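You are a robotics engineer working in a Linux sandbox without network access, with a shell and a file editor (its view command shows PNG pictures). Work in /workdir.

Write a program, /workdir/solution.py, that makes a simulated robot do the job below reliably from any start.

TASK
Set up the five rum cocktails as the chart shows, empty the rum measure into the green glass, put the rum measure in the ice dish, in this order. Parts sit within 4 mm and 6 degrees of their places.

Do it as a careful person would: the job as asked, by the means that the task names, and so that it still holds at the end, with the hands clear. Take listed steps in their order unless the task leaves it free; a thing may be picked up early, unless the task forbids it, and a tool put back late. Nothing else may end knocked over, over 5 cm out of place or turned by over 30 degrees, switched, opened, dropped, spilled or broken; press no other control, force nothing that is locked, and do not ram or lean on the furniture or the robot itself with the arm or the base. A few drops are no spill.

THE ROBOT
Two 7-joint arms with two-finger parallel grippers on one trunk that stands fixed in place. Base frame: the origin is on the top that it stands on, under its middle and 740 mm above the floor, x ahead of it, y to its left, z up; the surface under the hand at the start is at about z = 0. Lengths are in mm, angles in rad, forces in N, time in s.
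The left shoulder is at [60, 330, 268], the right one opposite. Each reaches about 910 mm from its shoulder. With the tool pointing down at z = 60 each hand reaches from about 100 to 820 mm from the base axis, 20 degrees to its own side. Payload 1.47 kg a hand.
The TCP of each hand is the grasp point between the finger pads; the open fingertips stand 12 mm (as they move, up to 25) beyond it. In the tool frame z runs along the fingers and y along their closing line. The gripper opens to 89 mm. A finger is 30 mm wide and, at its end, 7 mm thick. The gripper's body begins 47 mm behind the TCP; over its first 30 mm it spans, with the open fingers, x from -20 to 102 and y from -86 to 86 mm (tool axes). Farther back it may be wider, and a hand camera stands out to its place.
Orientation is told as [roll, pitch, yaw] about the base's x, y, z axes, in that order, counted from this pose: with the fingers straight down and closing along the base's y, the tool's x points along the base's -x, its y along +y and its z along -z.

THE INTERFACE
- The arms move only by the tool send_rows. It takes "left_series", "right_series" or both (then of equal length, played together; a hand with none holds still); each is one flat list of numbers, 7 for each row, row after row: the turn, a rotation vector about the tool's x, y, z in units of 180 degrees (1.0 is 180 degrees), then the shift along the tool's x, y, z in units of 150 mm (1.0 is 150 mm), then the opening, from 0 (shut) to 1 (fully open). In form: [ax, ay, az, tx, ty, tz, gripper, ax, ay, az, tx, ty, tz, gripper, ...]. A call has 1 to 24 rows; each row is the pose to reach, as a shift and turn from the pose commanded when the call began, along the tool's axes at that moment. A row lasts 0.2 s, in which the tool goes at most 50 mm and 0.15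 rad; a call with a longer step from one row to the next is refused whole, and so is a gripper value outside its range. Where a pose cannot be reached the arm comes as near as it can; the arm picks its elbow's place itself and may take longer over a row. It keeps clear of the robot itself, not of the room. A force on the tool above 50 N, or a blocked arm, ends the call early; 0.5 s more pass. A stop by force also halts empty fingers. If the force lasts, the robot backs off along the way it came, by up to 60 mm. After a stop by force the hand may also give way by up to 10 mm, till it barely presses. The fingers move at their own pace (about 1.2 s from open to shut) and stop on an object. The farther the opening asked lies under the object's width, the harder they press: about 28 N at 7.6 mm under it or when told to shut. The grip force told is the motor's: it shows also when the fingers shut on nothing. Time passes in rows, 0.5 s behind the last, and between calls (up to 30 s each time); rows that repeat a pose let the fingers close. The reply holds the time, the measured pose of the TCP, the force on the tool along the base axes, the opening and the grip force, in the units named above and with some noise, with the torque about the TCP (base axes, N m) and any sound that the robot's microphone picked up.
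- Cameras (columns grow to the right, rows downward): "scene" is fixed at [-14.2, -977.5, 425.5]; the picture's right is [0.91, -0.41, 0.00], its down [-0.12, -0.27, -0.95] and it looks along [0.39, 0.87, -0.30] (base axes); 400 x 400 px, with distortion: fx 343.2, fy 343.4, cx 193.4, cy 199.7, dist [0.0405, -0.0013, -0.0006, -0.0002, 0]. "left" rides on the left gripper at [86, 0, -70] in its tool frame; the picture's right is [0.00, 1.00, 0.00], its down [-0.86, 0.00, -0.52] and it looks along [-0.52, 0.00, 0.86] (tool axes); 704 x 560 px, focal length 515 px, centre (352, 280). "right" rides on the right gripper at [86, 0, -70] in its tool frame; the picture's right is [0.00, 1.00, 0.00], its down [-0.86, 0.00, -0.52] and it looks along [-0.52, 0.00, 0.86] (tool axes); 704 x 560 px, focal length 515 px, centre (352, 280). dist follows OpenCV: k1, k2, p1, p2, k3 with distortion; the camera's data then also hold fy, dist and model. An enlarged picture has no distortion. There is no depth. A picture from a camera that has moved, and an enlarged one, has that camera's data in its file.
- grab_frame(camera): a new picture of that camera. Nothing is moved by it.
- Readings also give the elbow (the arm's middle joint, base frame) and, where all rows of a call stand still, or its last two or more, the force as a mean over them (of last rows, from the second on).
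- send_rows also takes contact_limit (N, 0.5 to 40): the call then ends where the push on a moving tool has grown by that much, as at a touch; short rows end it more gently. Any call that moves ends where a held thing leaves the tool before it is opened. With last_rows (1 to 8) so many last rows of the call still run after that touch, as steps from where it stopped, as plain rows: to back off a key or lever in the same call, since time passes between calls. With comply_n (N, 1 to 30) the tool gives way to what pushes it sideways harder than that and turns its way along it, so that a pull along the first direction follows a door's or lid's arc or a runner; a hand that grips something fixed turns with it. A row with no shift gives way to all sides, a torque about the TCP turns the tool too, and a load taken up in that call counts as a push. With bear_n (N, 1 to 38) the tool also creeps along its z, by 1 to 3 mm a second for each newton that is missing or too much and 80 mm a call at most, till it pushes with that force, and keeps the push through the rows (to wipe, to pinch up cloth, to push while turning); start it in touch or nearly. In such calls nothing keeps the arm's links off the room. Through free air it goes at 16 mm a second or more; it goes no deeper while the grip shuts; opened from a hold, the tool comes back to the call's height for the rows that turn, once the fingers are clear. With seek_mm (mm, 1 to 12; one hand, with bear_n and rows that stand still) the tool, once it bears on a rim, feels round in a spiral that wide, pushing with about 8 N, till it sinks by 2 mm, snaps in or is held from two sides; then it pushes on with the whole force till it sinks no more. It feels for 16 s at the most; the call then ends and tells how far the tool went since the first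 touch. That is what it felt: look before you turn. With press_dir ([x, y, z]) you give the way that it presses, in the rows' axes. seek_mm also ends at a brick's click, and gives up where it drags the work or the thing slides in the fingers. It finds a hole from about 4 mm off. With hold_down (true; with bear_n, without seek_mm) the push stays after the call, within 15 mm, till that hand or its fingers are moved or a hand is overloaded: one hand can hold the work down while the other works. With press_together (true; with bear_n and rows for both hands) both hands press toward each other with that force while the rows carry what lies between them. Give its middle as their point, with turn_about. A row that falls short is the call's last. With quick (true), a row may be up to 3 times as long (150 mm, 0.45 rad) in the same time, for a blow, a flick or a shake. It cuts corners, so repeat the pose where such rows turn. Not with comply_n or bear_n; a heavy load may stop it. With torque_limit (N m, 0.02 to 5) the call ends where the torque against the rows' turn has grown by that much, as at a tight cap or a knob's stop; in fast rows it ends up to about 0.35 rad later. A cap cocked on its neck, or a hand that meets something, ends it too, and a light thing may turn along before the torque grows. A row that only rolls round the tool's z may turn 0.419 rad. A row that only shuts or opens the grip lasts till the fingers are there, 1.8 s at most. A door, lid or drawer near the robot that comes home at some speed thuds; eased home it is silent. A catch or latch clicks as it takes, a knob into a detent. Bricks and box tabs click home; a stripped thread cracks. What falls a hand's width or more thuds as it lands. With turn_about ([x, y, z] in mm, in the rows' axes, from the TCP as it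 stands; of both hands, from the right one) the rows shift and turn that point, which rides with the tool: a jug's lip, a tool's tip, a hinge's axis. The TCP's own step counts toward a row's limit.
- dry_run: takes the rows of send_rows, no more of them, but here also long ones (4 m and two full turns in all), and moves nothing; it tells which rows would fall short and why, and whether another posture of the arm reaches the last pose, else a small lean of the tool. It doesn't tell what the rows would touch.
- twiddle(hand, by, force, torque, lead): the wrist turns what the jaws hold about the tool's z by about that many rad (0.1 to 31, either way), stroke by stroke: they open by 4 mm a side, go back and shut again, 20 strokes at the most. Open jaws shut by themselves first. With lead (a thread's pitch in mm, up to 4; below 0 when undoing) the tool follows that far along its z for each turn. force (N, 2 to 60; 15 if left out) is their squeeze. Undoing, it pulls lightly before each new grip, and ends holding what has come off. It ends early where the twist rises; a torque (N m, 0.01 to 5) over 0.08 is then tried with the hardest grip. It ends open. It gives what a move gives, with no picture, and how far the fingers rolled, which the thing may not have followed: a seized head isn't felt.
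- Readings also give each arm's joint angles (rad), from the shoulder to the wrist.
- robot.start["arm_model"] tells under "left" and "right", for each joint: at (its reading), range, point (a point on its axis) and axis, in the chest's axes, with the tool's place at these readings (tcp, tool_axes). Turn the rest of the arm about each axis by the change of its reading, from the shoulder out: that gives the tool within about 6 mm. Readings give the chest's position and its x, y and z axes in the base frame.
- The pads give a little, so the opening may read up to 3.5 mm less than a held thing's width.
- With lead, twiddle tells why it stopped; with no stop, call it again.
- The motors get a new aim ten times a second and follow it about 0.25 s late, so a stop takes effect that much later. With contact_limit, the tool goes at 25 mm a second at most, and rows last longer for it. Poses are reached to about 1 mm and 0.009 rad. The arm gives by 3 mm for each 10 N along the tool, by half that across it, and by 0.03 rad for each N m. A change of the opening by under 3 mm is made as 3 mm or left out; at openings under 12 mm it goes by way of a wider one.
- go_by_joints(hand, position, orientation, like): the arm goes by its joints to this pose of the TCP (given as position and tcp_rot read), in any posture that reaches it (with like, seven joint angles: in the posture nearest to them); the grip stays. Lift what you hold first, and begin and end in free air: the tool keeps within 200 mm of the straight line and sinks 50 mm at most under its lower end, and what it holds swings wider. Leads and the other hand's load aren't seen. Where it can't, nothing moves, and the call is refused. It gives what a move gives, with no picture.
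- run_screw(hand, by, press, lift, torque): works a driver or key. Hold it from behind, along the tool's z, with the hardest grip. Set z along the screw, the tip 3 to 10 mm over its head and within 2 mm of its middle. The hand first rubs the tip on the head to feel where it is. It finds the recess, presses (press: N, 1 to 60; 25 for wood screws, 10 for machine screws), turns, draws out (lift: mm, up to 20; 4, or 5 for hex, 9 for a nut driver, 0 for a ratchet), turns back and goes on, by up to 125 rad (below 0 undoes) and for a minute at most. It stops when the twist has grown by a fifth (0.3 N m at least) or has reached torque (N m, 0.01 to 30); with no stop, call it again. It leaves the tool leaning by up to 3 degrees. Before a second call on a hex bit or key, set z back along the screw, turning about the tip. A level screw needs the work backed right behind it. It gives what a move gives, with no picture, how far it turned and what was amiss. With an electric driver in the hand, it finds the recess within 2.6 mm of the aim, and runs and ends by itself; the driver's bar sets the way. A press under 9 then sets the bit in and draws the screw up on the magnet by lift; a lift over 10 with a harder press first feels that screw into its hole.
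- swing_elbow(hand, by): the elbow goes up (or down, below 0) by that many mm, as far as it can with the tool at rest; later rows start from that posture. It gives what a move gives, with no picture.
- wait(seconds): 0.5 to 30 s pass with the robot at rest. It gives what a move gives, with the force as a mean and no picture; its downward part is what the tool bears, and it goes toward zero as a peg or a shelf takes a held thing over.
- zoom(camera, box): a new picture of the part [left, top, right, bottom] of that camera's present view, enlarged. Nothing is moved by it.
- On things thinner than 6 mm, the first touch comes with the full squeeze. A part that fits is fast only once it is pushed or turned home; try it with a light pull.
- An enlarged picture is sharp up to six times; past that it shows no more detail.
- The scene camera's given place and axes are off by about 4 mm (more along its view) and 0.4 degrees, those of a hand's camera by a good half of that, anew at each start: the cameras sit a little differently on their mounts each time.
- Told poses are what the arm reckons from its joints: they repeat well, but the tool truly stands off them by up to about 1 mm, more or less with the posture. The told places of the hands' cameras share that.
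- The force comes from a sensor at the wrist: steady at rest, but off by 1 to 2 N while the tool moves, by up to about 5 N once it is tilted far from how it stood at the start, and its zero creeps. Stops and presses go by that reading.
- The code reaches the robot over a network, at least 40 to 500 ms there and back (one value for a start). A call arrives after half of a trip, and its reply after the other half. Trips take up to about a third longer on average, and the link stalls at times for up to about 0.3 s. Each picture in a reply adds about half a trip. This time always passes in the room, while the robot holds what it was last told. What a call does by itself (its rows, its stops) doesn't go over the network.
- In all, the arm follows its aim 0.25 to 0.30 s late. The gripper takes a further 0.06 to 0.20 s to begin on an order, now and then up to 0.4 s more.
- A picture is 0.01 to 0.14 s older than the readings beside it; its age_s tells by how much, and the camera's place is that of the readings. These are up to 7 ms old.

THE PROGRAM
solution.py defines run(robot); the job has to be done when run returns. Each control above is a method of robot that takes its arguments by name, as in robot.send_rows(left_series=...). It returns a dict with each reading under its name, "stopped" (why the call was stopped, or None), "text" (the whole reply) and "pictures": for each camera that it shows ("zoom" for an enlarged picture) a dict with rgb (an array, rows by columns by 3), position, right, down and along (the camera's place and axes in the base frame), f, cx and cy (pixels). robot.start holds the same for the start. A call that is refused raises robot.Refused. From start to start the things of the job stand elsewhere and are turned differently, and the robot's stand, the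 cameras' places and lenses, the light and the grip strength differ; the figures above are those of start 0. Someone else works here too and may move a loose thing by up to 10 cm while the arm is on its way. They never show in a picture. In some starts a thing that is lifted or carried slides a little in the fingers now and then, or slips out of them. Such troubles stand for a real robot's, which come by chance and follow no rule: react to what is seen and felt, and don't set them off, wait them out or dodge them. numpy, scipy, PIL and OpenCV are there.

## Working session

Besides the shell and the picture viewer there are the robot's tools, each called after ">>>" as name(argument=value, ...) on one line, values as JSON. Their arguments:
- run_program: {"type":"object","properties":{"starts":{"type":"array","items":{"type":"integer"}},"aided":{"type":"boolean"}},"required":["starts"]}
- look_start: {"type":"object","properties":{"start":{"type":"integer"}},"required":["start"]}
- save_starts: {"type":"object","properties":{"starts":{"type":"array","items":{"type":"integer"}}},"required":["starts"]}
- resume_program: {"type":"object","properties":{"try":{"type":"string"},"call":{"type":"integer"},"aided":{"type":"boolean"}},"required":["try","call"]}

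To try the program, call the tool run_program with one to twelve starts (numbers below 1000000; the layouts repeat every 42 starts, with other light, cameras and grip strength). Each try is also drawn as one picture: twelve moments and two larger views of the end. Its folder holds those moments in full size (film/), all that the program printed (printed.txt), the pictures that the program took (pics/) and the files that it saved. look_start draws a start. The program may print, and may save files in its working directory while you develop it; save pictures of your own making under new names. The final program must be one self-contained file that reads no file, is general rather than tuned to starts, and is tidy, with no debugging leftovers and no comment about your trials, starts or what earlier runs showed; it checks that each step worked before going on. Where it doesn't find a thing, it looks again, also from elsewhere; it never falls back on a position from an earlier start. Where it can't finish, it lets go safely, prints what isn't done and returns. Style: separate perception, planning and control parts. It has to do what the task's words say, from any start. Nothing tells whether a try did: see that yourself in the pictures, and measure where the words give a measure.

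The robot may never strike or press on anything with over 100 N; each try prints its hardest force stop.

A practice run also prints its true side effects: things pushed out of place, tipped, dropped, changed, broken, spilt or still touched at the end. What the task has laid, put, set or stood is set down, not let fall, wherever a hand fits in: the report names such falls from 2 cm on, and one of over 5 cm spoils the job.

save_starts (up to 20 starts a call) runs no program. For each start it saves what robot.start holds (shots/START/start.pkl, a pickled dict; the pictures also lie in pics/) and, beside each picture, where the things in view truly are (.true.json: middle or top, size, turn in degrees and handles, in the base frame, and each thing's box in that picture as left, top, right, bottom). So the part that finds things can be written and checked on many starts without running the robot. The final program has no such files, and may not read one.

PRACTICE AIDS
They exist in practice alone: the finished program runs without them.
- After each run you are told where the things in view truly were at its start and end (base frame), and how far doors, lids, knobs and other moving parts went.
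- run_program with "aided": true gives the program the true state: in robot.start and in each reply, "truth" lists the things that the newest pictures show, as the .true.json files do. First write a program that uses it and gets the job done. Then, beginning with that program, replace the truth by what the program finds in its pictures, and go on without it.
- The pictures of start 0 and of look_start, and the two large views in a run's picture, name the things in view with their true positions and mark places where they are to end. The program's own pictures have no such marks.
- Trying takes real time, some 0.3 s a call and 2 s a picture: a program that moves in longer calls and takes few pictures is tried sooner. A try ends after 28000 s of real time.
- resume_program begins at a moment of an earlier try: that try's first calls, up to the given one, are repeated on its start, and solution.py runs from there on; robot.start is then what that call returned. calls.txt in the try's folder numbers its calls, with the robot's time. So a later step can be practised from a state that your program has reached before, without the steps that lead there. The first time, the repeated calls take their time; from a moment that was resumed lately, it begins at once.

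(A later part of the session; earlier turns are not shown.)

```bash
cd /workdir && cat src/1_facts.py src/2a_core.py
```

```text
"""Five rum cocktails: glasses onto the tasting board, ice, fruit, then the rum.

The file has five parts: facts and geometry, perception, planning, control, and the job.
Lengths are in mm, angles in rad and forces in N; places are in the robot's base frame.
"""
from collections import Counter
from copy import copy
from dataclasses import dataclass, replace
from functools import cached_property
from itertools import islice, product

import cv2
import numpy as np
from scipy import optimize
from scipy.spatial.transform import Rotation

# ======================================================================================
# Facts and geometry
# ======================================================================================

# The chart, in the order of the names on the board: glass, fruit, and the turn of the ice
# block against the board as the top view draws it (None: no ice).
CHART = (
    ("green", "lime", np.radians(0)),
    ("blue", "lime", np.radians(25)),
    ("orange", "orange", np.radians(50)),
    ("yellow", "pineapple", None),
    ("red", "lemon", None),
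)
COLOURS = tuple(row[0] for row in CHART)
STANDING = ("board", "dish", "rack", "measure", *(f"{colour} glass" for colour in COLOURS))
NEEDED = Counter([*STANDING, *(row[1] for row in CHART),
                  *("ice" for row in CHART if row[2] is not None)])
FRUIT_BEARING = np.radians(30)  # where on the rim the top view draws the fruit

BOARD_HALF, BOARD_TOP = (240.0, 56.0), 22.0
WELL_PITCH, WELL_OFFSET, WELL_RADIUS, WELL_FLOOR = 92.0, 12.0, 26.8, 13.0
LABEL_OFFSET, LABEL_HALF = -40.0, (42.0, 9.6)
GLASS_HEIGHT, GLASS_RADIUS, RIM_RADIUS = 82.0, 29.0, 27.9
FOOT_RADIUS, GLASS_FLOOR = 25.5, 14.5
ICE_SIDE = 31.0
DISH_HALF, DISH_TOP, DISH_FLOOR = 67.5, 14.0, 4.0
MEASURE_HEIGHT, MEASURE_RADIUS, MEASURE_FOOT_RADIUS = 56.0, 21.5, 17.0
RACK_HALF, RACK_TOP, RACK_FLOOR, RACK_PITCH = (34.0, 88.0), 17.0, 5.0, 34.0
FRUIT_THICKNESS, SLIT_RADIUS = 7.0, 27.1  # the latter: where the slit goes over a glass's wall
FRUIT_SIZES = {  # width, height and depth of the slit
    "lime": (44.0, 43.0, 24.5),
    "lemon": (50.0, 49.0, 27.5),
    "orange": (56.0, 55.0, 30.5),
    "pineapple": (50.0, 44.0, 24.0),
}
VESSELS = {  # height, and the radii of the rim and of the foot
    "glass": (GLASS_HEIGHT, GLASS_RADIUS, FOOT_RADIUS),
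    "measure": (MEASURE_HEIGHT, MEASURE_RADIUS, MEASURE_FOOT_RADIUS),
}
VESSEL_SIZE = 45.0  # about that of either
HOLDERS = {"ice": "dish", **dict.fromkeys(FRUIT_SIZES, "rack")}

COUNTER = np.array([310.0, 0.0, 0.0]), (300.0, 860.0)  # middle and span of where things may be
CHART_FOOT, CHART_LEAN, CHART_HEIGHT = 500.0, np.radians(20), 265.0  # the charts stand behind this

FULL_OPENING, FINGER_WIDTH = 88.9, 30.0
CAMERA_PLACE = np.array([85.7, 0.2, -70.6])  # in the tool's axes
CAMERA_SLANT = 0.544  # between the camera's view and the fingers
TOOL_DOWN = np.diag([-1.0, 1.0, -1.0])
UP = np.array([0.0, 0.0, 1.0])


class Trouble(Exception):
    """A step did not work out."""


def wrap(angle, period=2 * np.pi):
    return (angle + period / 2) % period - period / 2


def bearing(angle):
    """The level unit vector (or vectors) at this angle."""
    return np.stack([np.cos(angle), np.sin(angle), np.zeros_like(angle, float)], -1)


def upright(yaw):
    """The axes (columns) of something that stands upright."""
    return np.stack([bearing(yaw), bearing(yaw + np.pi / 2), UP], 1)


def yaw_of(axes):
    return float(np.arctan2(-axes[0, 1], axes[1, 1]))


def level_distance(a, b):
    return float(np.hypot(a[0] - b[0], a[1] - b[1]))


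def at_height(point, z):
    return np.array([point[0], point[1], z], float)


def tip_reach(opening):
    """How far the fingertips stand beyond the TCP; they swing on parallel links."""
    return float(np.sqrt(55.0**2 - (opening / 2 - 9.0) ** 2) - 30.0)


@dataclass(frozen=True)
class Pose:
    """A pose of the TCP. The camera looks toward `heading`; a positive `tilt` raises the camera
    over the fingers; `roll` takes the closing line out of level."""

    place: np.ndarray
    heading: float
    tilt: float = 0.0
    roll: float = 0.0

    @staticmethod
    def of(place, axes):
        return Pose(place, *Rotation.from_matrix(axes @ TOOL_DOWN).as_euler("ZYX"))

    @cached_property
    def axes(self):
        return Rotation.from_euler("ZYX", self.angles).as_matrix() @ TOOL_DOWN

    @property
    def angles(self):
        return np.array([self.heading, self.tilt, self.roll])

    def shifted(self, by):
        return replace(self, place=self.place + by)

    def raised_to(self, z):
        return replace(self, place=at_height(self.place, z))

    def bringing(self, tool_point, target):
        """This pose, shifted so that a point given in the tool's axes is at the target."""
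        return replace(self, place=target - self.axes @ tool_point)


def aimed(heading, tilt=0.0):
    return Pose(np.zeros(3), heading, tilt)


@dataclass(eq=False)
class Thing:
    """Something on the counter: the middle of its underside, and its turn."""

    kind: str
    foot: np.ndarray
    yaw: float = 0.0
    colour: str = None  # of a glass
    served: bool = False  # it is on the board, or in or on a glass there
    lean: float = 0.0  # of a vessel that has fallen over, with its mouth toward the yaw

    @property
    def name(self):
        return f"{self.colour} glass" if self.colour else self.kind

    @property
    def shape(self):
        return f"lying {self.kind}" if self.lean else self.kind

    @property
    def axes(self):
        return Rotation.from_euler("ZY", [self.yaw, self.lean]).as_matrix()

    def point(self, x, y, z=0.0):
        return self.foot + self.axes @ (x, y, z)

    def placed(self, points):
        """Points that are given in the thing's own axes."""
        return self.foot + points @ self.axes.T

    def fallen_over(self):
        """This vessel lying on its side."""
        height, radius, foot_radius = VESSELS[self.kind]
        return replace(self, foot=self.foot + foot_radius * UP, served=False,
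                       lean=np.pi / 2 - (radius - foot_radius) / height)

    @property
    def middle(self):
        """The middle of the outline."""
        return self.point(0, 0, VESSELS[self.kind][0] / 2) if self.lean else self.foot

    @property
    def outline(self):
        """Half length, half width and corner radius as seen from above, and the top's height."""
        if self.kind in VESSELS:
            height, radius, _ = VESSELS[self.kind]
            shape = (height / 2, radius, 0, radius + 4) if self.lean else (0, 0, radius, height)
        elif self.kind in FRUIT_SIZES:
            width, height, _ = FRUIT_SIZES[self.kind]
            shape = width / 2, FRUIT_THICKNESS / 2, 0, height
        else:
            shape = {"board": (*BOARD_HALF, 0, BOARD_TOP), "rack": (*RACK_HALF, 0, RACK_TOP),
                     "dish": (DISH_HALF, DISH_HALF, 0, DISH_TOP),
                     "ice": (ICE_SIDE / 2, ICE_SIDE / 2, 0, ICE_SIDE)}[self.kind]
        return *shape[:3], self.foot[2] + shape[3]

    def gap_to(self, point):
        """How far a point is from the thing as seen from above; 0 over it."""
        half_x, half_y, radius, _ = self.outline
        beyond = np.abs((point - self.middle) @ upright(self.yaw))[:2] - (half_x, half_y)
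        return max(float(np.linalg.norm(np.maximum(beyond, 0))) - radius, 0.0)


class World:
    """What is known about the things on the counter."""

    def __init__(self):
        self.things = []
        self.last_seen = {}  # things that have gone missing, by name

    def get(self, name):
        return next((thing for thing in self.things if thing.name == name), None)

    def loose(self, name):
        """The things of this name that have not been served yet."""
        return [thing for thing in self.things if thing.name == name and not thing.served]

    def unserved(self, name):
        """How many things of this name are still to be served."""
        return NEEDED[name] - sum(thing.served for thing in self.things if thing.name == name)

    def lacks(self, names):
        """Those of the names of which a thing has gone missing, or is needed and not at hand."""
        return [name for name in names
                if name in self.last_seen or (self.unserved(name) and not self.loose(name))]

    def well(self, colour):
        along = (COLOURS.index(colour) - 2) * WELL_PITCH
        return self.get("board").point(along, WELL_OFFSET, WELL_FLOOR)

    def holder(self, thing):
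        """The dish or the rack, for ice or fruit that is still in it."""
        holder = self.get(HOLDERS.get(thing.kind))
        return holder if holder and not thing.served and holder.gap_to(thing.foot) == 0 else None

    def floor_at(self, point, size):
        """The height of what would carry a small thing of this size at a place."""
        board, dish = self.get("board"), self.get("dish")
        if board and board.gap_to(point) < size / 3:
            off_well = min(level_distance(point, self.well(colour)) for colour in COLOURS)
            return WELL_FLOOR if off_well < WELL_RADIUS - size / 2 else BOARD_TOP
        return DISH_FLOOR if dish and dish.gap_to(point) == 0 else 0.0

    def load_of(self, thing):
        """What lies in the dish or the rack, or has been served on the board."""
        if thing.kind == "board":
            return [other for other in self.things if other.served]
        return [other for other in self.things if self.holder(other) is thing]

    def served_with(self, glass, kind):
        """The ice in a glass, or the fruit on it."""
        return next((thing for thing in self.things if thing.served and thing.kind == kind
                     and level_distance(thing.foot, glass.foot) < WELL_PITCH / 2), None)

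    def move(self, thing, found):
        """A thing has been seen better, or elsewhere; its load goes along with it."""
        for moved in [*self.load_of(thing), thing]:
            moved.foot = found.point(*(moved.foot - thing.foot) @ upright(thing.yaw))
            moved.yaw += found.yaw - thing.yaw

    def forget(self, thing):
        """A thing is not where it was thought to be. A holder and its load go together."""
        holder = self.holder(thing) or thing
        for gone in [holder, *self.load_of(holder), thing]:
            if gone in self.things and (gone is thing or not gone.served):
                self.things.remove(gone)
                self.last_seen[gone.name] = gone
        self.last_seen[thing.name] = thing

    def add(self, thing):
        was = self.last_seen.pop(thing.name, None)
        if was and thing.kind == "board":
            self.move(was, thing)
        self.things.append(thing)


# ======================================================================================
# Perception
# ======================================================================================


def ring(radius, z, x=0.0, y=0.0, corners=48):
    return radius * bearing(np.arange(corners) * 2 * np.pi / corners) + [x, y, z]


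def plate(half, z, x=0.0, y=0.0, rounding=0.0):
    """The corners of a level rectangle."""
    round_ = ring(rounding, z, x, y, 32)
    angles = (np.arange(32) + 0.5) * np.pi / 16
    return round_ + np.sign(bearing(angles)) * [half[0] - rounding, half[1] - rounding, 0]


def box(xs, ys, zs):
    return np.array([(x, y, z) for x in xs for y in ys for z in zs], float)


@dataclass
class Camera:
    """A hand's camera: its place and its axes (rows: right, down, along) in the tool's axes."""

    place: np.ndarray
    axes: np.ndarray
    focal: float
    middle: np.ndarray

    @staticmethod
    def as_told(picture, tcp, tool):
        axes = np.array([picture[name] for name in ("right", "down", "along")])
        return Camera(tool.T @ (picture["position"] - tcp), axes @ tool, picture["f"],
                      np.array([picture["cx"], picture["cy"]]) - 0.5)


class View:
    """A picture of a hand's camera, and where it was taken from."""

    def __init__(self, rgb, camera, tcp, tool):
        self.camera, self.tcp, self.tool = camera, tcp, tool
        self.eye, self.axes = tcp + tool @ camera.place, camera.axes @ tool.T
        self.rgb = cv2.GaussianBlur(np.asarray(rgb, np.float32), (0, 0), 0.6)
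        self.clear = np.pad(np.ones(np.subtract(self.rgb.shape[:2], 4), np.float32), 2)

    def project(self, points):
        """The pixels of points; those behind the camera come to lie far outside the picture."""
        seen = (points - self.eye) @ self.axes.T
        rays = seen[..., :2] / np.maximum(seen[..., 2:], 1.0)
        return np.clip(self.camera.middle + self.camera.focal * rays, -1e4, 1e4)

    def hide(self, points, margin=4):
        """Leave out what a convex solid covers."""
        hull = cv2.convexHull(self.project(points).round().astype(np.int32))
        cv2.fillConvexPoly(self.clear, hull, 0)
        cv2.polylines(self.clear, [hull], True, 0, 2 * margin)

    def hide_fingers(self, opening):
        tip, half = tip_reach(opening), opening / 2
        for side in (-1, 1):
            for reach_x, thickness, backs in ((15, 8, (1, 30)), (15, 9, (17, 45)),
                                              (14, 22, (38, 60))):
                part = box((-reach_x, reach_x), (side * half, side * (half + thickness)),
                           tip - np.array(backs))
                self.hide(self.tcp + part @ self.tool.T)

    def sample(self, image, pixels):
        grid = pixels.reshape(len(pixels), -1, 2).astype(np.float32)
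        values = cv2.remap(image, grid, None, cv2.INTER_LINEAR)
        return values.reshape(pixels.shape[:-1] + image.shape[2:])

    def pixel_size(self, point):
        return max(float((point - self.eye) @ self.axes[2]), 40.0) / self.camera.focal

    def outline(self, solids, step=6.0):
        """Points along the silhouettes of convex solids, about `step` pixels apart.

        A solid is its corners and its shade: 1 if it is lighter than what surrounds it, -1 if
        darker, else 0. Returns the points, the silhouette's direction there, and the shades.
        """
        points, directions, shades = [], [], []
        for corners, shade in solids:
            pixels = self.project(corners)
            order = [0, 1]
            if len(corners) > 2:
                order = cv2.convexHull(pixels.astype(np.float32), returnPoints=False)[:, 0]
                order = [*order, order[0]]
            legs = np.linalg.norm(np.diff(pixels[order], axis=0), axis=1)
            run = np.concatenate([[0], np.cumsum(legs + 1e-6)])
            count = int(np.clip(run[-1] / step, 4, 300))
            at = (np.arange(count) + 0.5) * run[-1] / count
            leg = np.searchsorted(run, at) - 1
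            direction = np.diff(corners[order], axis=0)[leg]
            share = (at - run[leg]) / np.diff(run)[leg]
            points.append(corners[order][leg] + share[:, None] * direction)
            directions.append(direction / (np.linalg.norm(direction, axis=1, keepdims=True) + 1e-9))
            shades.append(np.full(count, shade))
        return np.vstack(points), np.vstack(directions), np.concatenate(shades)

    def edges_near(self, pixels, inward, shades, reach):
        """For each pixel, the offset of the clearest edge within reach, and its clearness."""
        offsets = np.arange(-reach - 1.5, reach + 1.75, 0.5)
        across = pixels[:, None] + offsets[:, None] * inward[:, None]
        along = (inward @ [[0, 1], [-1, 0]])[:, None]
        lines = [self.sample(self.rgb, across + shift * along) for shift in (-1.5, 0, 1.5)]
        profile = np.mean(lines, 0)
        change = profile[:, 4:] - profile[:, :-4]
        strength = np.linalg.norm(change, axis=2)
        strength *= change.sum(2) * shades[:, None] >= 0
        before, here, after = strength[:, :-2], strength[:, 1:-1], strength[:, 2:]
        aslant = np.linalg.norm(lines[2] - lines[0], axis=2)[:, 3:-3]
        clearness = here**2 / (here**2 + 14.0**2 + aslant**2) * (here >= before) * (here > after)
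        sharpness = np.maximum(2 * here - before - after, 1e-6)
        offsets = offsets[3:-3] + 0.25 * (after - before) / sharpness
        best = np.argmax(clearness * np.sqrt(here) * np.exp(-0.5 * (offsets / reach) ** 2), 1)
        rows = np.arange(len(best))
        return np.clip(offsets[rows, best], -reach, reach), clearness[rows, best]


@dataclass
class Fit:
    """Where a model lies in a view, and how well the picture bears it out."""

    origin: np.ndarray
    axes: np.ndarray
    support: float = 0.0  # the share of the visible outline that lies on an edge
    visible: float = 0.0  # the share of the outline that is in sight


def align(view, solids, origin, axes, leeway, reaches=(5, 3, 2, 1.5)):
    """Move a model onto the picture's edges. `leeway` tells how far it may be off at the
    outset, along and about its own axes; `reaches` are the search widths in pixels."""
    leeway = np.array([*leeway, 0.4])  # the last unknown: blur makes dark things look thinner
    state, fit = np.zeros(7), Fit(origin, axes)
    for reach in reaches:
        placed = [(fit.origin + corners @ fit.axes.T, shade) for corners, shade in solids]
        points, directions, shades = view.outline(placed)
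        seen = view.sample(view.clear, view.project(points)) > 0.99
        if seen.sum() < 8:
            return Fit(origin, axes)
        points, directions, shades = points[seen], directions[seen], shades[seen]
        pixels = view.project(points)
        inward = (view.project(points + 0.1 * directions) - pixels) @ [[0, 1], [-1, 0]]
        inward /= np.linalg.norm(inward, axis=1, keepdims=True) + 1e-9
        offsets, clearness = view.edges_near(pixels, inward, shades, reach)
        motions = [*axes.T, *(np.cross(axis, points - fit.origin) for axis in axes.T)]
        slopes = [((view.project(points + 1e-3 * motion) - pixels) * inward).sum(1) * 1e3
                  for motion in motions]
        slopes = np.stack([*slopes, shades], 1) * leeway
        wanted = offsets + slopes[:, :6] @ state[:6]
        for width in np.geomspace(reach, max(reach / 3, 0.7), 5):
            misfit = wanted - slopes @ state
            weights = clearness / (1 + (misfit / width) ** 2) ** 2
            state = np.linalg.solve(slopes.T * weights @ slopes + 2 * np.eye(7),
                                    slopes.T @ (weights * wanted))
        motion = (state * leeway)[:6]
        support = np.mean(clearness * np.exp(-0.5 * ((wanted - slopes @ state) / 0.8) ** 2))
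        fit = Fit(origin + axes @ motion[:3], axes @ Rotation.from_rotvec(motion[3:]).as_matrix(),
                  float(support), float(seen.mean()))
    return fit


FINGER_EDGES = np.array([  # the silhouette of a wide open finger, in the tool's axes
    [(15.0, 53.15, -24.0), (15.0, 53.05, -8.0)], [(15.0, 52.15, -4.0), (15.0, 52.15, 9.0)],
    [(15.0, 51.0, 10.5), (15.0, 47.5, 10.5)], [(11.0, 44.45, 10.55), (-10.0, 44.45, 10.5)],
    [(-14.1, 44.45, 6.0), (-14.1, 44.45, -15.0)],
])


def calibrated(camera, pictures):
    """Correct a camera's told place by where it sees the wide open fingers. In the mean of
    pictures from several places only the fingers are sharp."""
    view = View(np.mean(pictures, 0), camera, np.zeros(3), np.eye(3))
    edges = [(edge, -1) for edge in (*FINGER_EDGES * [1, -1, 1], *FINGER_EDGES[:, ::-1])]
    leeway = (3, 3, 3, 0.004, 0.004, 0.004)
    fits = [align(view, edges, start, np.eye(3), leeway, (16, 8, 4, 2))
            for start in box((-4, 0, 4), (-2.5, 2.5), (0,))]
    fit = align(view, edges, max(fits, key=lambda fit: fit.support).origin, np.eye(3), leeway)
    if fit.support < 0.4:
        return None
    return replace(camera, place=fit.axes.T @ (camera.place - fit.origin),
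                   axes=camera.axes @ fit.axes)
```

```bash
cd /workdir && cat src/2b_find.py
```

```text
def slab(profile):
    """The corners of a slice of fruit with this profile (x, z)."""
    return np.array([(x, side * FRUIT_THICKNESS / 2, z) for x, z in profile for side in (-1, 1)])


def wheel(kind):
    width, height, _ = FRUIT_SIZES[kind]
    return slab(ring(width / 2, 0, 0, height - width / 2)[:, :2])


def cone(kind, margin=0.0):
    """The corners of a vessel's outside."""
    height, radius, foot_radius = VESSELS[kind]
    return np.vstack([ring(radius + margin, height), ring(foot_radius + margin, 0)])


def ice_block():
    shrunk = box(*[(-ICE_SIDE / 2 + 3, ICE_SIDE / 2 - 3)] * 2, (3, ICE_SIDE - 3))
    ball = box(*[(-1, -0.4, 0.4, 1)] * 3)
    return (shrunk[:, None] + 3 * ball / np.linalg.norm(ball, axis=1)[:, None]).reshape(-1, 3)


WEDGE = [(-11.5, 0), (11.5, 0), *((x, 44 - x**2 / 86) for x in np.linspace(-24.5, 24.5, 13))]
WELLS = WELL_PITCH * np.arange(-2, 3)  # along the board
SLOTS = box((0,), RACK_PITCH * np.arange(-2, 3), (RACK_FLOOR,))
MODELS = {  # solids with their shades, and the height at which most of their edges lie
    "glass": ([(ring(GLASS_RADIUS, GLASS_HEIGHT), -1),
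               (ring(2 * RIM_RADIUS - GLASS_RADIUS, GLASS_HEIGHT), 1)], GLASS_HEIGHT),
    "measure": ([(ring(MEASURE_RADIUS, MEASURE_HEIGHT), 0),
                 (ring(MEASURE_RADIUS - 1.2, MEASURE_HEIGHT), 0)], MEASURE_HEIGHT),
    "board": ([(plate(BOARD_HALF, BOARD_TOP), 0)]
              + [(plate(LABEL_HALF, BOARD_TOP, x, LABEL_OFFSET), 0) for x in WELLS]
              + [(ring(WELL_RADIUS, BOARD_TOP, x, WELL_OFFSET), -1) for x in WELLS],
              BOARD_TOP),
    "dish": ([(plate((DISH_HALF, DISH_HALF), DISH_TOP - 0.7, rounding=12), 0)], DISH_TOP),
    "rack": ([(plate(RACK_HALF, RACK_FLOOR), 1)], RACK_FLOOR),
    "ice": ([(ice_block(), 0)], ICE_SIDE / 2),
    "lying glass": ([(ring(FOOT_RADIUS, 0), 0), (ring(26.1, GLASS_FLOOR), 0), (cone("glass"), 0)],
                    0.0),
    "lying measure": ([(cone("measure"), 0)], 0.0),
    "pineapple": ([(slab(WEDGE), 0)], 25.0),
    **{kind: ([(wheel(kind), 0)], 25.0) for kind in ("lime", "lemon", "orange")},
}
FLOORS = {  # the edges that show when one looks into a vessel
    "glass": [(ring(24.2, 11.7), 0), (ring(25.9, 15.0), 0)],
    "measure": [(ring(MEASURE_FOOT_RADIUS - 1, 2.5), 0)],
}
SYMMETRY = {"board": 2 * np.pi, "rack": np.pi, "dish": np.pi / 2, "ice": np.pi / 2}
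# How well the pictures have to bear a model out.
FOUND_FROM_AFAR = {"glass": 0.42, "measure": 0.44, "board": 0.68, "dish": 0.53, "rack": 0.5}
FOUND_CLOSE_UP = {"glass": 0.33, "measure": 0.33, "board": 0.5, "dish": 0.4, "rack": 0.3,
                  "ice": 0.33, **dict.fromkeys(FRUIT_SIZES, 0.4)}
QUARTER_TURNS = np.radians(np.arange(-42, 45, 6))
GLASS_HUES = {"green": (92, 16), "blue": (235, 30), "orange": (23, 4.5), "yellow": (46, 8),
              "red": (6, 6)}  # middle and spread, in degrees
RIND_COLOURS = {"lime": (150, 190, 75), "lemon": (240, 228, 125), "orange": (245, 185, 115),
                "pineapple": (205, 160, 80), None: (190, 178, 155)}


def body_of(thing):
    """The corners of a convex solid that covers a thing, in its own axes."""
    return cone(thing.kind, 1.0) if thing.kind in VESSELS else MODELS[thing.kind][0][0][0]


def top_view(view, middle, size, cell):
    """The picture laid onto the level plane through `middle`, and where it is clear."""
    x, y = (cell * np.arange(-count, count + 1, dtype=np.float32) for count in size)
    pixels = view.project(middle + np.stack(np.broadcast_arrays(x[:, None], y, np.float32(0)), -1))
    return view.sample(view.rgb, pixels), (view.sample(view.clear, pixels) > 0.99)


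def edge_field(views, middle, size, cell):
    """The edges in a level plane as the views agree on them: the cosine and sine of twice their
    direction, weighted by their clearness, and how much of each cell is in sight."""
    total = np.zeros((2 * size[0] + 1, 2 * size[1] + 1, 3), np.float32)
    for view in views:
        colours, clear = top_view(view, middle, size, cell)
        along_x = cv2.Sobel(colours, -1, 0, 1, scale=0.25)
        along_y = cv2.Sobel(colours, -1, 1, 0, scale=0.25)
        xx, yy, xy = (cv2.GaussianBlur((a * b).sum(2), (0, 0), 0.8)
                      for a, b in ((along_x, along_x), (along_y, along_y), (along_x, along_y)))
        scale = 1 / (xx + yy + 14.0**2)
        clear = cv2.erode(clear.astype(np.float32), np.ones((3, 3)))
        total += np.dstack([(yy - xx) * scale * clear, -2 * xy * scale * clear, clear])
    return total / np.maximum(total[..., 2:], 1)


def peaks(scores, count, apart):
    """The indices of the best peaks of scores (turns, x, y), `apart` cells from each other."""
    best, found = scores.max(0), []
    for _ in range(count):
        x, y = np.unravel_index(best.argmax(), best.shape)
        if best[x, y] <= 0:
            break
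        found.append((scores[:, x, y].argmax(), x, y))
        cv2.circle(best, (int(y), int(x)), int(apart), 0, -1)
    return found


def search(views, guess, span, turns=(0.0,), count=1):
    """The places within `span` (along x and y) of a guess, at these turns from it, where its
    outline best matches the edges."""
    solids, height = MODELS[guess.shape]
    middle, eye = guess.foot + height * UP, views[0].eye
    cell = max(0.5, min(view.pixel_size(middle) for view in views))
    merged = 3 if guess.kind in ("board", "dish", "rack") else 2 if guess.lean else 1
    outlines = []
    for turn in turns:
        turned = replace(guess, yaw=guess.yaw + turn)
        points, directions, _ = views[0].outline(
            [(turned.placed(corners), shade) for corners, shade in solids], 2.0 * merged)
        rays = np.stack([points, points + 0.1 * directions]) - eye
        ends = (eye - middle + rays * (middle[2] - eye[2]) / rays[..., 2:])[..., :2]
        outlines.append((ends[0] / (cell * merged), 2 * np.arctan2(*(ends[1] - ends[0]).T[::-1])))
    reach = int(max(np.abs(cells).max() for cells, _ in outlines)) + 2
    half = np.ceil(np.broadcast_to(span, 2) / (cell * merged)).astype(int)
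    edges = edge_field(views, middle, (half + reach) * merged, cell)
    edges = cv2.split(cv2.blur(edges, (merged, merged))[::merged, ::merged])
    scores = []
    for cells, angles in outlines:
        sums = []
        for layer, weights in zip(edges, (np.cos(angles), np.sin(angles), 1.0)):
            kernel = np.zeros((2 * reach + 1, 2 * reach + 1), np.float32)
            np.add.at(kernel, tuple(cells.round().astype(int).T + reach), weights)
            sums.append(cv2.filter2D(layer, -1, kernel)[reach:-reach, reach:-reach])
        scores.append((sums[0] + sums[1]) / (sums[2] + 0.3 * len(cells)))
    return [(replace(guess, yaw=guess.yaw + turns[turn],
                     foot=guess.foot + [*(np.array([x, y]) - half) * cell * merged, 0]),
             scores[turn][x, y])
            for turn, x, y in peaks(np.array(scores), count, 12 / (cell * merged))]


def fit_thing(view, thing, reaches=(5, 3, 2, 1.5)):
    leeway = (3, 3, 1, 0, 0, 0.1 if thing.kind in SYMMETRY else 0.0)
    if thing.lean:
        leeway = (1.5, 3, 3, 0.1, 0.03, 0)
    return align(view, MODELS[thing.shape][0], thing.foot, thing.axes, leeway, reaches)


def refined(views, thing):
    """A thing fitted in each view that shows it, and how well these views bear it out."""
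    fits = [fit_thing(view, thing) for view in views]
    visible, support = np.array([(fit.visible, fit.support) for fit in fits]).T
    weights = (visible * support) ** 4 + 1e-12
    foot = np.average([fit.origin for fit in fits], 0, weights)
    turn = np.average([wrap(yaw_of(fit.axes) - thing.yaw) for fit in fits], 0, weights)
    merit = np.average(support, 0, visible**2 + 1e-9) * min(visible.max() / 0.5, 1)
    return replace(thing, foot=at_height(foot, thing.foot[2]), yaw=thing.yaw + turn), merit


def colours_at(views, points):
    """The colours of the points in every view that shows them."""
    seen = [view.sample(view.rgb, pixels)[view.sample(view.clear, pixels) > 0.99]
            for view in views for pixels in [view.project(points)]]
    return np.vstack([*seen, np.zeros((1, 3), np.float32)])


def hues_at(views, points):
    """Their hues, in degrees, and their saturations."""
    return cv2.cvtColor(colours_at(views, points)[None] / 255, cv2.COLOR_RGB2HSV)[0].T[:2]


def colour_votes(view, glass):
    """How many spots of a glass's floor show each of the five colours. Spots that glare washes
    out have no vote, and those seen through the wall, which adds the counter's hue, a small one."""
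    spots = glass.foot + np.vstack([ring(r, GLASS_FLOOR, corners=r) for r in (7, 14, 19)])
    at_rim = spots + (view.eye - spots) * (GLASS_HEIGHT - GLASS_FLOOR) / (view.eye - spots)[:, 2:]
    direct = np.linalg.norm((at_rim - glass.foot)[:, :2], axis=1) < RIM_RADIUS - 3
    middle, spread = np.array([GLASS_HUES[name] for name in COLOURS]).T[..., None]
    votes = np.zeros(len(COLOURS))
    for chosen, weight in ((direct, 1.0), (~direct, 0.15)):
        if chosen.any():
            hue, saturation = hues_at([view], spots[chosen])
            likeness = np.exp(-0.5 * (wrap(hue - middle, 360) / spread) ** 2)
            votes += weight * (likeness / (likeness.sum(0) + 0.05)) @ (saturation > 0.2)
    return votes


def paleness(views, thing):
    """The share of a thing's top that is greyer or whiter than the wooden counter about it."""
    def saturations(halves, z):
        grid = box(*(np.linspace(-half, half, 9) for half in halves), (0,))
        points = at_height(thing.middle, z) + grid @ upright(thing.yaw).T
        return hues_at(views, points[[z > 0 or thing.gap_to(point) > 10 for point in points]])[1]

    *halves, radius, top = thing.outline
    halves = np.add(halves, radius)
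    own, about = saturations(0.7 * halves, top), saturations(halves + 14, 0)
    return float(np.mean(own[:, None] < about - 0.15))


def sparkle(views, middle, span):
    """How much fine texture there is in a level plane, in 1 mm cells about `middle`. Ice has
    much of it. Steep views count most, and places that glare washes out hardly at all."""
    total, weight = 0.0, 0.02
    for view in views:
        colours, clear = top_view(view, middle, (span, span), 1.0)
        detail = ((colours - cv2.medianBlur(colours.astype(np.uint8), 9)) ** 2).sum(2)
        lit = cv2.blur((colours.min(2) < 240).astype(np.float32), (15, 15))
        steepness = (view.eye - middle)[2] / np.linalg.norm(view.eye - middle)
        trust = clear * (lit + 0.05) * steepness**6
        total, weight = total + trust * detail / (detail + 8.0**2), weight + trust
    return total / weight


def sparkle_of(views, block):
    return float(sparkle(views, block.foot + ICE_SIDE / 2 * UP, 13).mean())


def candidates(views, kind, count, middle, span):
    """What looks like things of a kind, with how much it does, best first."""
    turns = np.arange(0, SYMMETRY.get(kind, 0.01), np.radians(2 if kind == "board" else 4))
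    found = []
    for guess, _ in search(views, Thing(kind, middle), span, turns, count):
        thing, merit = refined(views, guess)
        if kind in ("dish", "rack", "measure"):
            merit *= min(0.2 + paleness(views, thing), 1)
        found.append((thing, merit))
    return sorted(found, key=lambda pair: -pair[1])


def find_ice(views, middle, yaw, reach, count):
    """Ice blocks that lie within a square about `middle`, the clearest first."""
    span = int(1.42 * reach)
    offsets = box(*[np.arange(-span, span + 1)] * 2, (0,)).reshape(2 * span + 1, -1, 3)
    inside = np.abs(offsets @ upright(yaw)).max(2) <= reach
    scores = sparkle(views, middle + ICE_SIDE / 2 * UP, span)
    scores = cv2.blur((scores - np.median(scores[inside])) * inside, (31, 31))
    print("  ice peaks", [round(float(scores[x, y]), 2) for _, x, y in peaks(scores[None] + 1, 4, 34)])  #dev
    nearest = min(views, key=lambda view: level_distance(view.eye, middle))
    blocks = []
    for _, x, y in peaks(scores[None] - 0.09, count, 1.1 * ICE_SIDE):
        guess = Thing("ice", middle + offsets[x, y], yaw)
        blocks += [block for block, _ in search([nearest], guess, 4, QUARTER_TURNS)] or [guess]
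    return blocks


def fruit_shapes(views, rack):
    """For each kind of fruit, how well its outline fits what stands in each of the slots."""
    racks = [(view, fit_thing(view, rack)) for view in views]
    racks = [(view, fit) for view, fit in racks if fit.visible >= 0.5 and fit.support >= 0.4]
    shapes = {kind: np.zeros(len(SLOTS)) for kind in FRUIT_SIZES}
    for (view, base), kind in product(racks, FRUIT_SIZES):
        fits = [align(view, MODELS[kind][0], base.origin + base.axes @ slot, base.axes,
                      (0.5, 0.5, 0.3, 0, 0, 0), (2, 1.5)) for slot in SLOTS]
        shapes[kind] += [fit.support * fit.visible / len(racks) for fit in fits]
    return {**shapes, None: np.full(len(SLOTS), 0.3 * bool(racks))}


def find_fruit(views, rack, kinds):
    """Fruit of these kinds in the rack's slots, told apart by outline and colour."""
    rind = np.array([(x, y, 44 - x**2 / 45) for x in np.linspace(-13, 13, 9) for y in (-1, 0, 1)])
    colours = np.array([
        np.median(colours_at(views, rack.placed(slot + rind)), 0)
        for slot in SLOTS])
    kinds = [*kinds, *[None] * (len(SLOTS) - len(kinds))]
    unlike = colours[:, None] - [RIND_COLOURS[kind] for kind in kinds]
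    unlike = np.linalg.norm(unlike - 0.4 * unlike.mean(2, keepdims=True), axis=2)
    shapes = fruit_shapes(views, rack)
    costs = unlike / 60 - np.array([shapes[kind] for kind in kinds]).T / 0.08
    return [Thing(kinds[column], rack.point(*SLOTS[row]), rack.yaw)
            for row, column in zip(*optimize.linear_sum_assignment(costs))
            if kinds[column] and np.ptp(colours[row]) > 35]


def new_things(world, views, kind, count, area):
    """Things of a kind within an area that stand clear of all that is known, best first."""
    known = [thing for thing in world.things if not (thing.served and kind == "board")]
    found = []
    for thing, merit in candidates(views, kind, count, *area):
        gap = min((other.gap_to(thing.foot) for other in known + found), default=np.inf)
        print("cand", kind, thing.foot[:2], round(merit, 2), gap > 18) if merit > 0.3 else 0  #dev
        on_chart = kind not in VESSELS and thing.foot[0] > CHART_FOOT
        if merit >= FOUND_FROM_AFAR[kind] and gap > 18 and not on_chart:
            found.append(thing)
    return found


def add_unmoved(world, views):
    """Add the missing things that are still about where they were last seen."""
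    for was in list(world.last_seen.values()):
        if was.name in STANDING and not was.lean:
            for thing, merit in candidates(views, was.kind, 1, was.foot, 25.0):
                print("unmoved", was.name, thing.foot - was.foot, round(merit, 2))  #dev
                level = abs(world.floor_at(thing.foot, VESSEL_SIZE) - thing.foot[2]) < 5
                if merit >= FOUND_FROM_AFAR[was.kind] and level:
                    world.add(replace(was, foot=thing.foot, yaw=thing.yaw))


def add_glasses(world, views, area):
    """Glasses are told apart by their colours; one that shows none may be the only one left."""
    colours = [colour for colour in COLOURS if not world.get(f"{colour} glass")]
    glasses = colours and new_things(world, views, "glass", 14, area)[:len(COLOURS)]
    if not glasses:
        return
    all_votes = np.array([sum(colour_votes(view, glass) for view in views) for glass in glasses])
    votes = all_votes[:, [COLOURS.index(colour) for colour in colours]]
    print("colours", colours, votes.round().astype(int).tolist())  #dev
    rows, columns = optimize.linear_sum_assignment(np.sqrt(votes), maximize=True)
    sure = votes[rows, columns] >= 3
    one_left = len(glasses) == len(colours) == sure.sum() + 1
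    for row, column, shown in zip(rows, columns, sure):
        if shown or (one_left and all_votes[row].sum() < 10):
            world.add(replace(glasses[row], colour=colours[column]))


def add_ingredients(world, views):
    """Add the ice in the dish and the fruit in the rack that is still to be served."""
    dish, rack, found = world.get("dish"), world.get("rack"), []
    if dish and not world.load_of(dish):
        count = world.unserved("ice") - len(world.loose("ice"))
        found += find_ice(views, dish.point(0, 0, DISH_FLOOR), dish.yaw, 54, count)
    if rack and not world.load_of(rack):
        kinds = [kind for kind in FRUIT_SIZES for _ in range(world.unserved(kind))]
        found += find_fruit(views, rack, kinds)
    for thing in found:
        world.add(thing)


def complete(world, views, area):
    """Add to the world what it lacks and the views show within an area (middle, span)."""
    add_unmoved(world, views)
    for kind in ("board", "dish", "rack"):
        if not world.get(kind):
            for thing in new_things(world, views, kind, 4, area)[:1]:
                world.add(thing)
    add_glasses(world, views, area)
    if not world.get("measure"):
        for measure in new_things(world, views, "measure", 14, area)[:1]:
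            world.add(measure)
    add_ingredients(world, views)


def tiles(views, area, size):
    """Squares that cover an area, each with the view that shows it best."""
    middle, span = area
    counts = np.ceil(np.broadcast_to(span, 2) / size - 0.5).astype(int)
    for tile in middle + size * box(*(range(-count, count + 1) for count in counts), (0,)):
        spots = tile + size * box(*[np.linspace(-0.5, 0.5, 5)] * 2, (0,))
        shares = [view.sample(view.clear, view.project(spots)).mean() for view in views]
        best = np.argmax([share * (view.eye[2] / np.linalg.norm(view.eye - tile)) ** 2
                          for view, share in zip(views, shares)])
        if shares[best] > 0.2:
            yield tile, views[best]


def lifted(thing, view, by):
    """What looks the same in a view but lies higher."""
    ray = view.eye - thing.foot
    return replace(thing, foot=thing.foot + ray * by / ray[2])


def without_known(world, view):
    """A copy of a view that leaves out the known things, but not what may lie on the board or
    in the dish."""
    view = copy(view)
    view.clear = view.clear.copy()
    for thing in world.things:
        if thing.kind == "board":
            for x in WELLS:
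                view.hide(thing.placed(plate(LABEL_HALF, BOARD_TOP, x, LABEL_OFFSET)), 2)
        elif thing.kind == "rack":
            view.hide(thing.placed(np.vstack([plate(RACK_HALF, z) for z in (0, RACK_TOP)])), 2)
        elif thing.kind != "dish":
            view.hide(thing.placed(body_of(thing)), 2)
    return view


def stands_out(views, lying):
    """How much a lying measure, or the coloured base of a lying glass, is of one colour, the
    right one, and unlike what is about it."""
    def colours(view, xs, ys, zs):
        return colours_at([view], lying.placed(box(xs, ys, zs)))

    height, _, radius = VESSELS[lying.kind]
    length = GLASS_FLOOR if lying.kind == "glass" else height
    along, top = np.linspace(0.2, 0.8, 4) * length, np.linspace(-0.7, 0.7, 9) * radius
    scores = []
    for view in views:
        own = np.vstack([colours(view, [-np.sqrt(radius**2 - y**2)], [y], along)[:-1] for y in top])
        if len(own) < 18:
            continue
        about = [colours(view, [0], [side * (radius + 9)], along) for side in (-1, 1)]
        about += [colours(view, [-radius], top, [z]) for z in (-7, length + 7)]
        colour = np.median(own, 0)
        contrast = np.mean([min(np.median(np.linalg.norm(others - colour, axis=1)) / 45, 1)
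                            for others in about])
        hue, saturation = cv2.cvtColor(own[None] / 255, cv2.COLOR_RGB2HSV)[0].T[:2]
        right = saturation < 0.45
        if lying.colour:
            middle, spread = GLASS_HUES[lying.colour]
            right = (np.abs(wrap(hue - middle - 5, 360)) < spread + 14) & (saturation > 0.25)
        scores.append(contrast * right.mean())
    return float(np.mean(scores or 0))


def find_lying(world, views, area, vessel):
    """What looks like a vessel that has fallen over, the likeliest first."""
    guesses = []
    for tile, view in tiles(views, area, 160):
        lying = replace(vessel, foot=tile, lean=0.0).fallen_over()
        for guess, score in search([view], lying, 84, np.radians(np.arange(0, 360, 6)), 12):
            guess = lifted(guess, view, world.floor_at(guess.point(0, 0, 20), 60))
            guesses.append((score * stands_out(views, guess), guess))
    fits = [refined(views, guess) for _, guess in sorted(guesses, key=lambda pair: -pair[0])[:8]]
    fits = [(merit * stands_out(views, thing), thing) for thing, merit in fits]
    print("  lying", [(thing.middle.round().tolist(), round(merit, 2)) for merit, thing in fits])  #dev
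    return [thing for merit, thing in sorted(fits, key=lambda pair: -pair[0]) if merit > 0.15]


def find_on_top(world, views, area, vessel):
    """What looks like a vessel that stands on the board or in the dish."""
    found = []
    for guess, _ in candidates(views, vessel.kind, 4, area[0] + WELL_FLOOR * UP, area[1]):
        floor = world.floor_at(guess.foot, VESSEL_SIZE)
        thing, merit = refined(views, Thing(vessel.kind, at_height(guess.foot, floor), 0.0,
                                            vessel.colour))
        print("  on top", thing.foot, round(merit, 2))  #dev
        if floor and merit >= FOUND_FROM_AFAR[vessel.kind]:
            found.append(thing)
    return found


def find_stray_ice(world, views, area):
    """What looks like a block of ice anywhere in an area, the likeliest first."""
    guesses = []
    for tile, view in tiles(views, area, 160):
        scores = cv2.blur(sparkle(views, tile + ICE_SIDE / 2 * UP, 100), (27, 27))
        for _, x, y in peaks(scores[None, 16:-16, 16:-16] - 0.1, 3, ICE_SIDE):
            guess = Thing("ice", tile + [x - 84, y - 84, 0])
            guess = lifted(guess, view, world.floor_at(guess.foot, ICE_SIDE))
            guesses += [(score * sparkle_of(views, block), block)
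                        for block, score in search([view], guess, 9, QUARTER_TURNS)]
    print("  stray", [(thing.foot.round().tolist(), round(float(merit), 2)) for merit, thing in sorted(guesses, key=lambda pair: -pair[0])[:4]])  #dev
    return [block for _, block in sorted(guesses, key=lambda pair: -pair[0])
            if block.foot[0] < CHART_FOOT + 50]


def find_fallen(world, views, area, name):
    """Guesses at where a missing vessel or block of ice has fallen, to be looked at closely."""
    was, views = world.last_seen.get(name), [without_known(world, view) for view in views]
    if name == "ice":
        glasses = [thing for thing in world.things if thing.kind == "glass" and thing.served
                   and not world.served_with(thing, "ice")]
        return [Thing("ice", glass.foot + GLASS_FLOOR * UP, served=True) for glass in glasses
                if was and glass.gap_to(was.foot) < 40] + find_stray_ice(world, views, area)[:3]
    if was and was.kind in VESSELS:
        return find_on_top(world, views, area, was) + find_lying(world, views, area, was)[:3]
    return []


def outline_in(view, thing):
    return view.outline([(thing.placed(corners), 0) for corners, _ in MODELS[thing.shape][0]])[0]


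def in_sight(view, thing):
    """Whether a view would show enough of a thing's outline to locate it."""
    share = np.mean(view.sample(view.clear, view.project(outline_in(view, thing))) > 0.99)
    return share >= (0.08 if thing.kind == "board" else 0.3)


def dazzled(view, thing):
    """Whether glare washes out the thing's place, as where the dish mirrors a lamp."""
    return np.mean(colours_at([view], outline_in(view, thing)).min(1) > 235) > 0.35


def close_fits(view, thing):
    """Fits of a thing to a close view, from the starts that suit it."""
    if thing.kind in FRUIT_SIZES:  # a wide search would slide along a slice seen edge on
        return [fit_thing(view, replace(thing, foot=thing.point(*shift)))
                for shift in box((0, -2, 2), (0, -1.5, 1.5), (0,))]
    if thing.kind in ("board", "dish", "rack"):
        return [fit_thing(view, thing, (*wide, 5, 3, 2, 1.5)) for wide in ((), (8,), (12, 8))]
    if thing.kind == "ice" and thing.served:
        return [fit_thing(view, replace(thing, foot=thing.point(*shift), yaw=thing.yaw + turn))
                for turn in QUARTER_TURNS for shift in [(0, 0), *ring(2, 0, corners=4)]]
    turns = np.radians(np.arange(-12, 13, 3)) if thing.kind == "ice" or thing.lean else (0.0,)
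    guesses = [guess for guess, _ in search([view], thing, 10, turns)] or [thing]
    if thing.shape == "glass" and thing.foot[2] == BOARD_TOP:  # it may lean on a well's edge
        rim = [(corners - GLASS_HEIGHT * UP, shade) for corners, shade in MODELS["glass"][0]]
        return [align(view, rim, guess.point(0, 0, GLASS_HEIGHT), guess.axes,
                      (3, 3, 4, 0.1, 0.1, 0), (12, 8, 5, 3, 2)) for guess in (thing, *guesses)]
    return [fit_thing(view, guess) for guess in guesses]


def locate(view, thing):
    """The thing as a close view shows it, or None if it is not about where it should be."""
    fit = max(close_fits(view, thing), key=lambda fit: fit.support)
    found = replace(thing, foot=at_height(fit.origin, thing.foot[2]), yaw=yaw_of(fit.axes))
    alike = True
    if thing.kind == "ice" and (thing.served or fit.visible > 0.6):
        alike = sparkle_of([view], found) > (0.5 if thing.served else 0.12)
    elif thing.lean:
        alike = stands_out([view], found) > 0.3
        print("  stands out", round(stands_out([view], found), 2))  #dev
    print("  loc", thing.name, fit.origin - thing.foot, round(np.degrees(wrap(found.yaw - thing.yaw)), 1), f"s{fit.support:.2f} m{sparkle_of([view], found):.2f} v{fit.visible:.2f}")  #dev
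    return found if fit.support >= FOUND_CLOSE_UP[thing.kind] and alike else None


def held_fit(view, kind, foot, axes):
    """Fit a glass or the measure that is held, given how it sat before (in the tool's axes).
    It can only have slid between the pads and turned about their closing line."""
    rim = MODELS[kind][1] * UP
    solids = [(corners - rim, shade) for corners, shade in MODELS[kind][0] + FLOORS[kind]]

    def from_start(slide, turn):
        turned = view.tool @ axes @ Rotation.from_rotvec([0, turn, 0]).as_matrix()
        origin = view.tcp + view.tool @ (foot + axes @ (rim + slide))
        return align(view, solids, origin, turned, (2, 0.7, 2, 0.02, 0.06, 0), (8, 4, 2))

    def merit(slide, fit):
        return fit.support - 0.03 * slide.any() - 0.002 * np.linalg.norm(slide)

    fits = [(slide, from_start(slide, 0)) for slide in box((0, -4, 4), (0,), range(-30, 19, 3))]
    fits = sorted(fits, key=lambda pair: -merit(*pair))[:4]
    fits += [(slide, from_start(slide, turn)) for slide, _ in fits for turn in (-0.1, 0.1)]
    fit = max(fits, key=lambda pair: merit(*pair))[1]
    return replace(fit, origin=fit.origin - fit.axes @ rim)


def has_rum(view, fit):
    """Whether the edge of a liquid shows on the wall of the measure that this fit has found."""
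    edges = [ring(np.interp(z, (0, MEASURE_HEIGHT), (MEASURE_FOOT_RADIUS, MEASURE_RADIUS)) - 1.2, z)
             for z in range(14, 46, 4)]
    fits = [align(view, [(edge, 0)], fit.origin, fit.axes, (1, 1, 1, 0, 0, 0), (3, 2))
            for edge in edges]
    print("  rum", round(max(fit.support for fit in fits), 2))  #dev
    return max(fit.support for fit in fits) > 0.25
```

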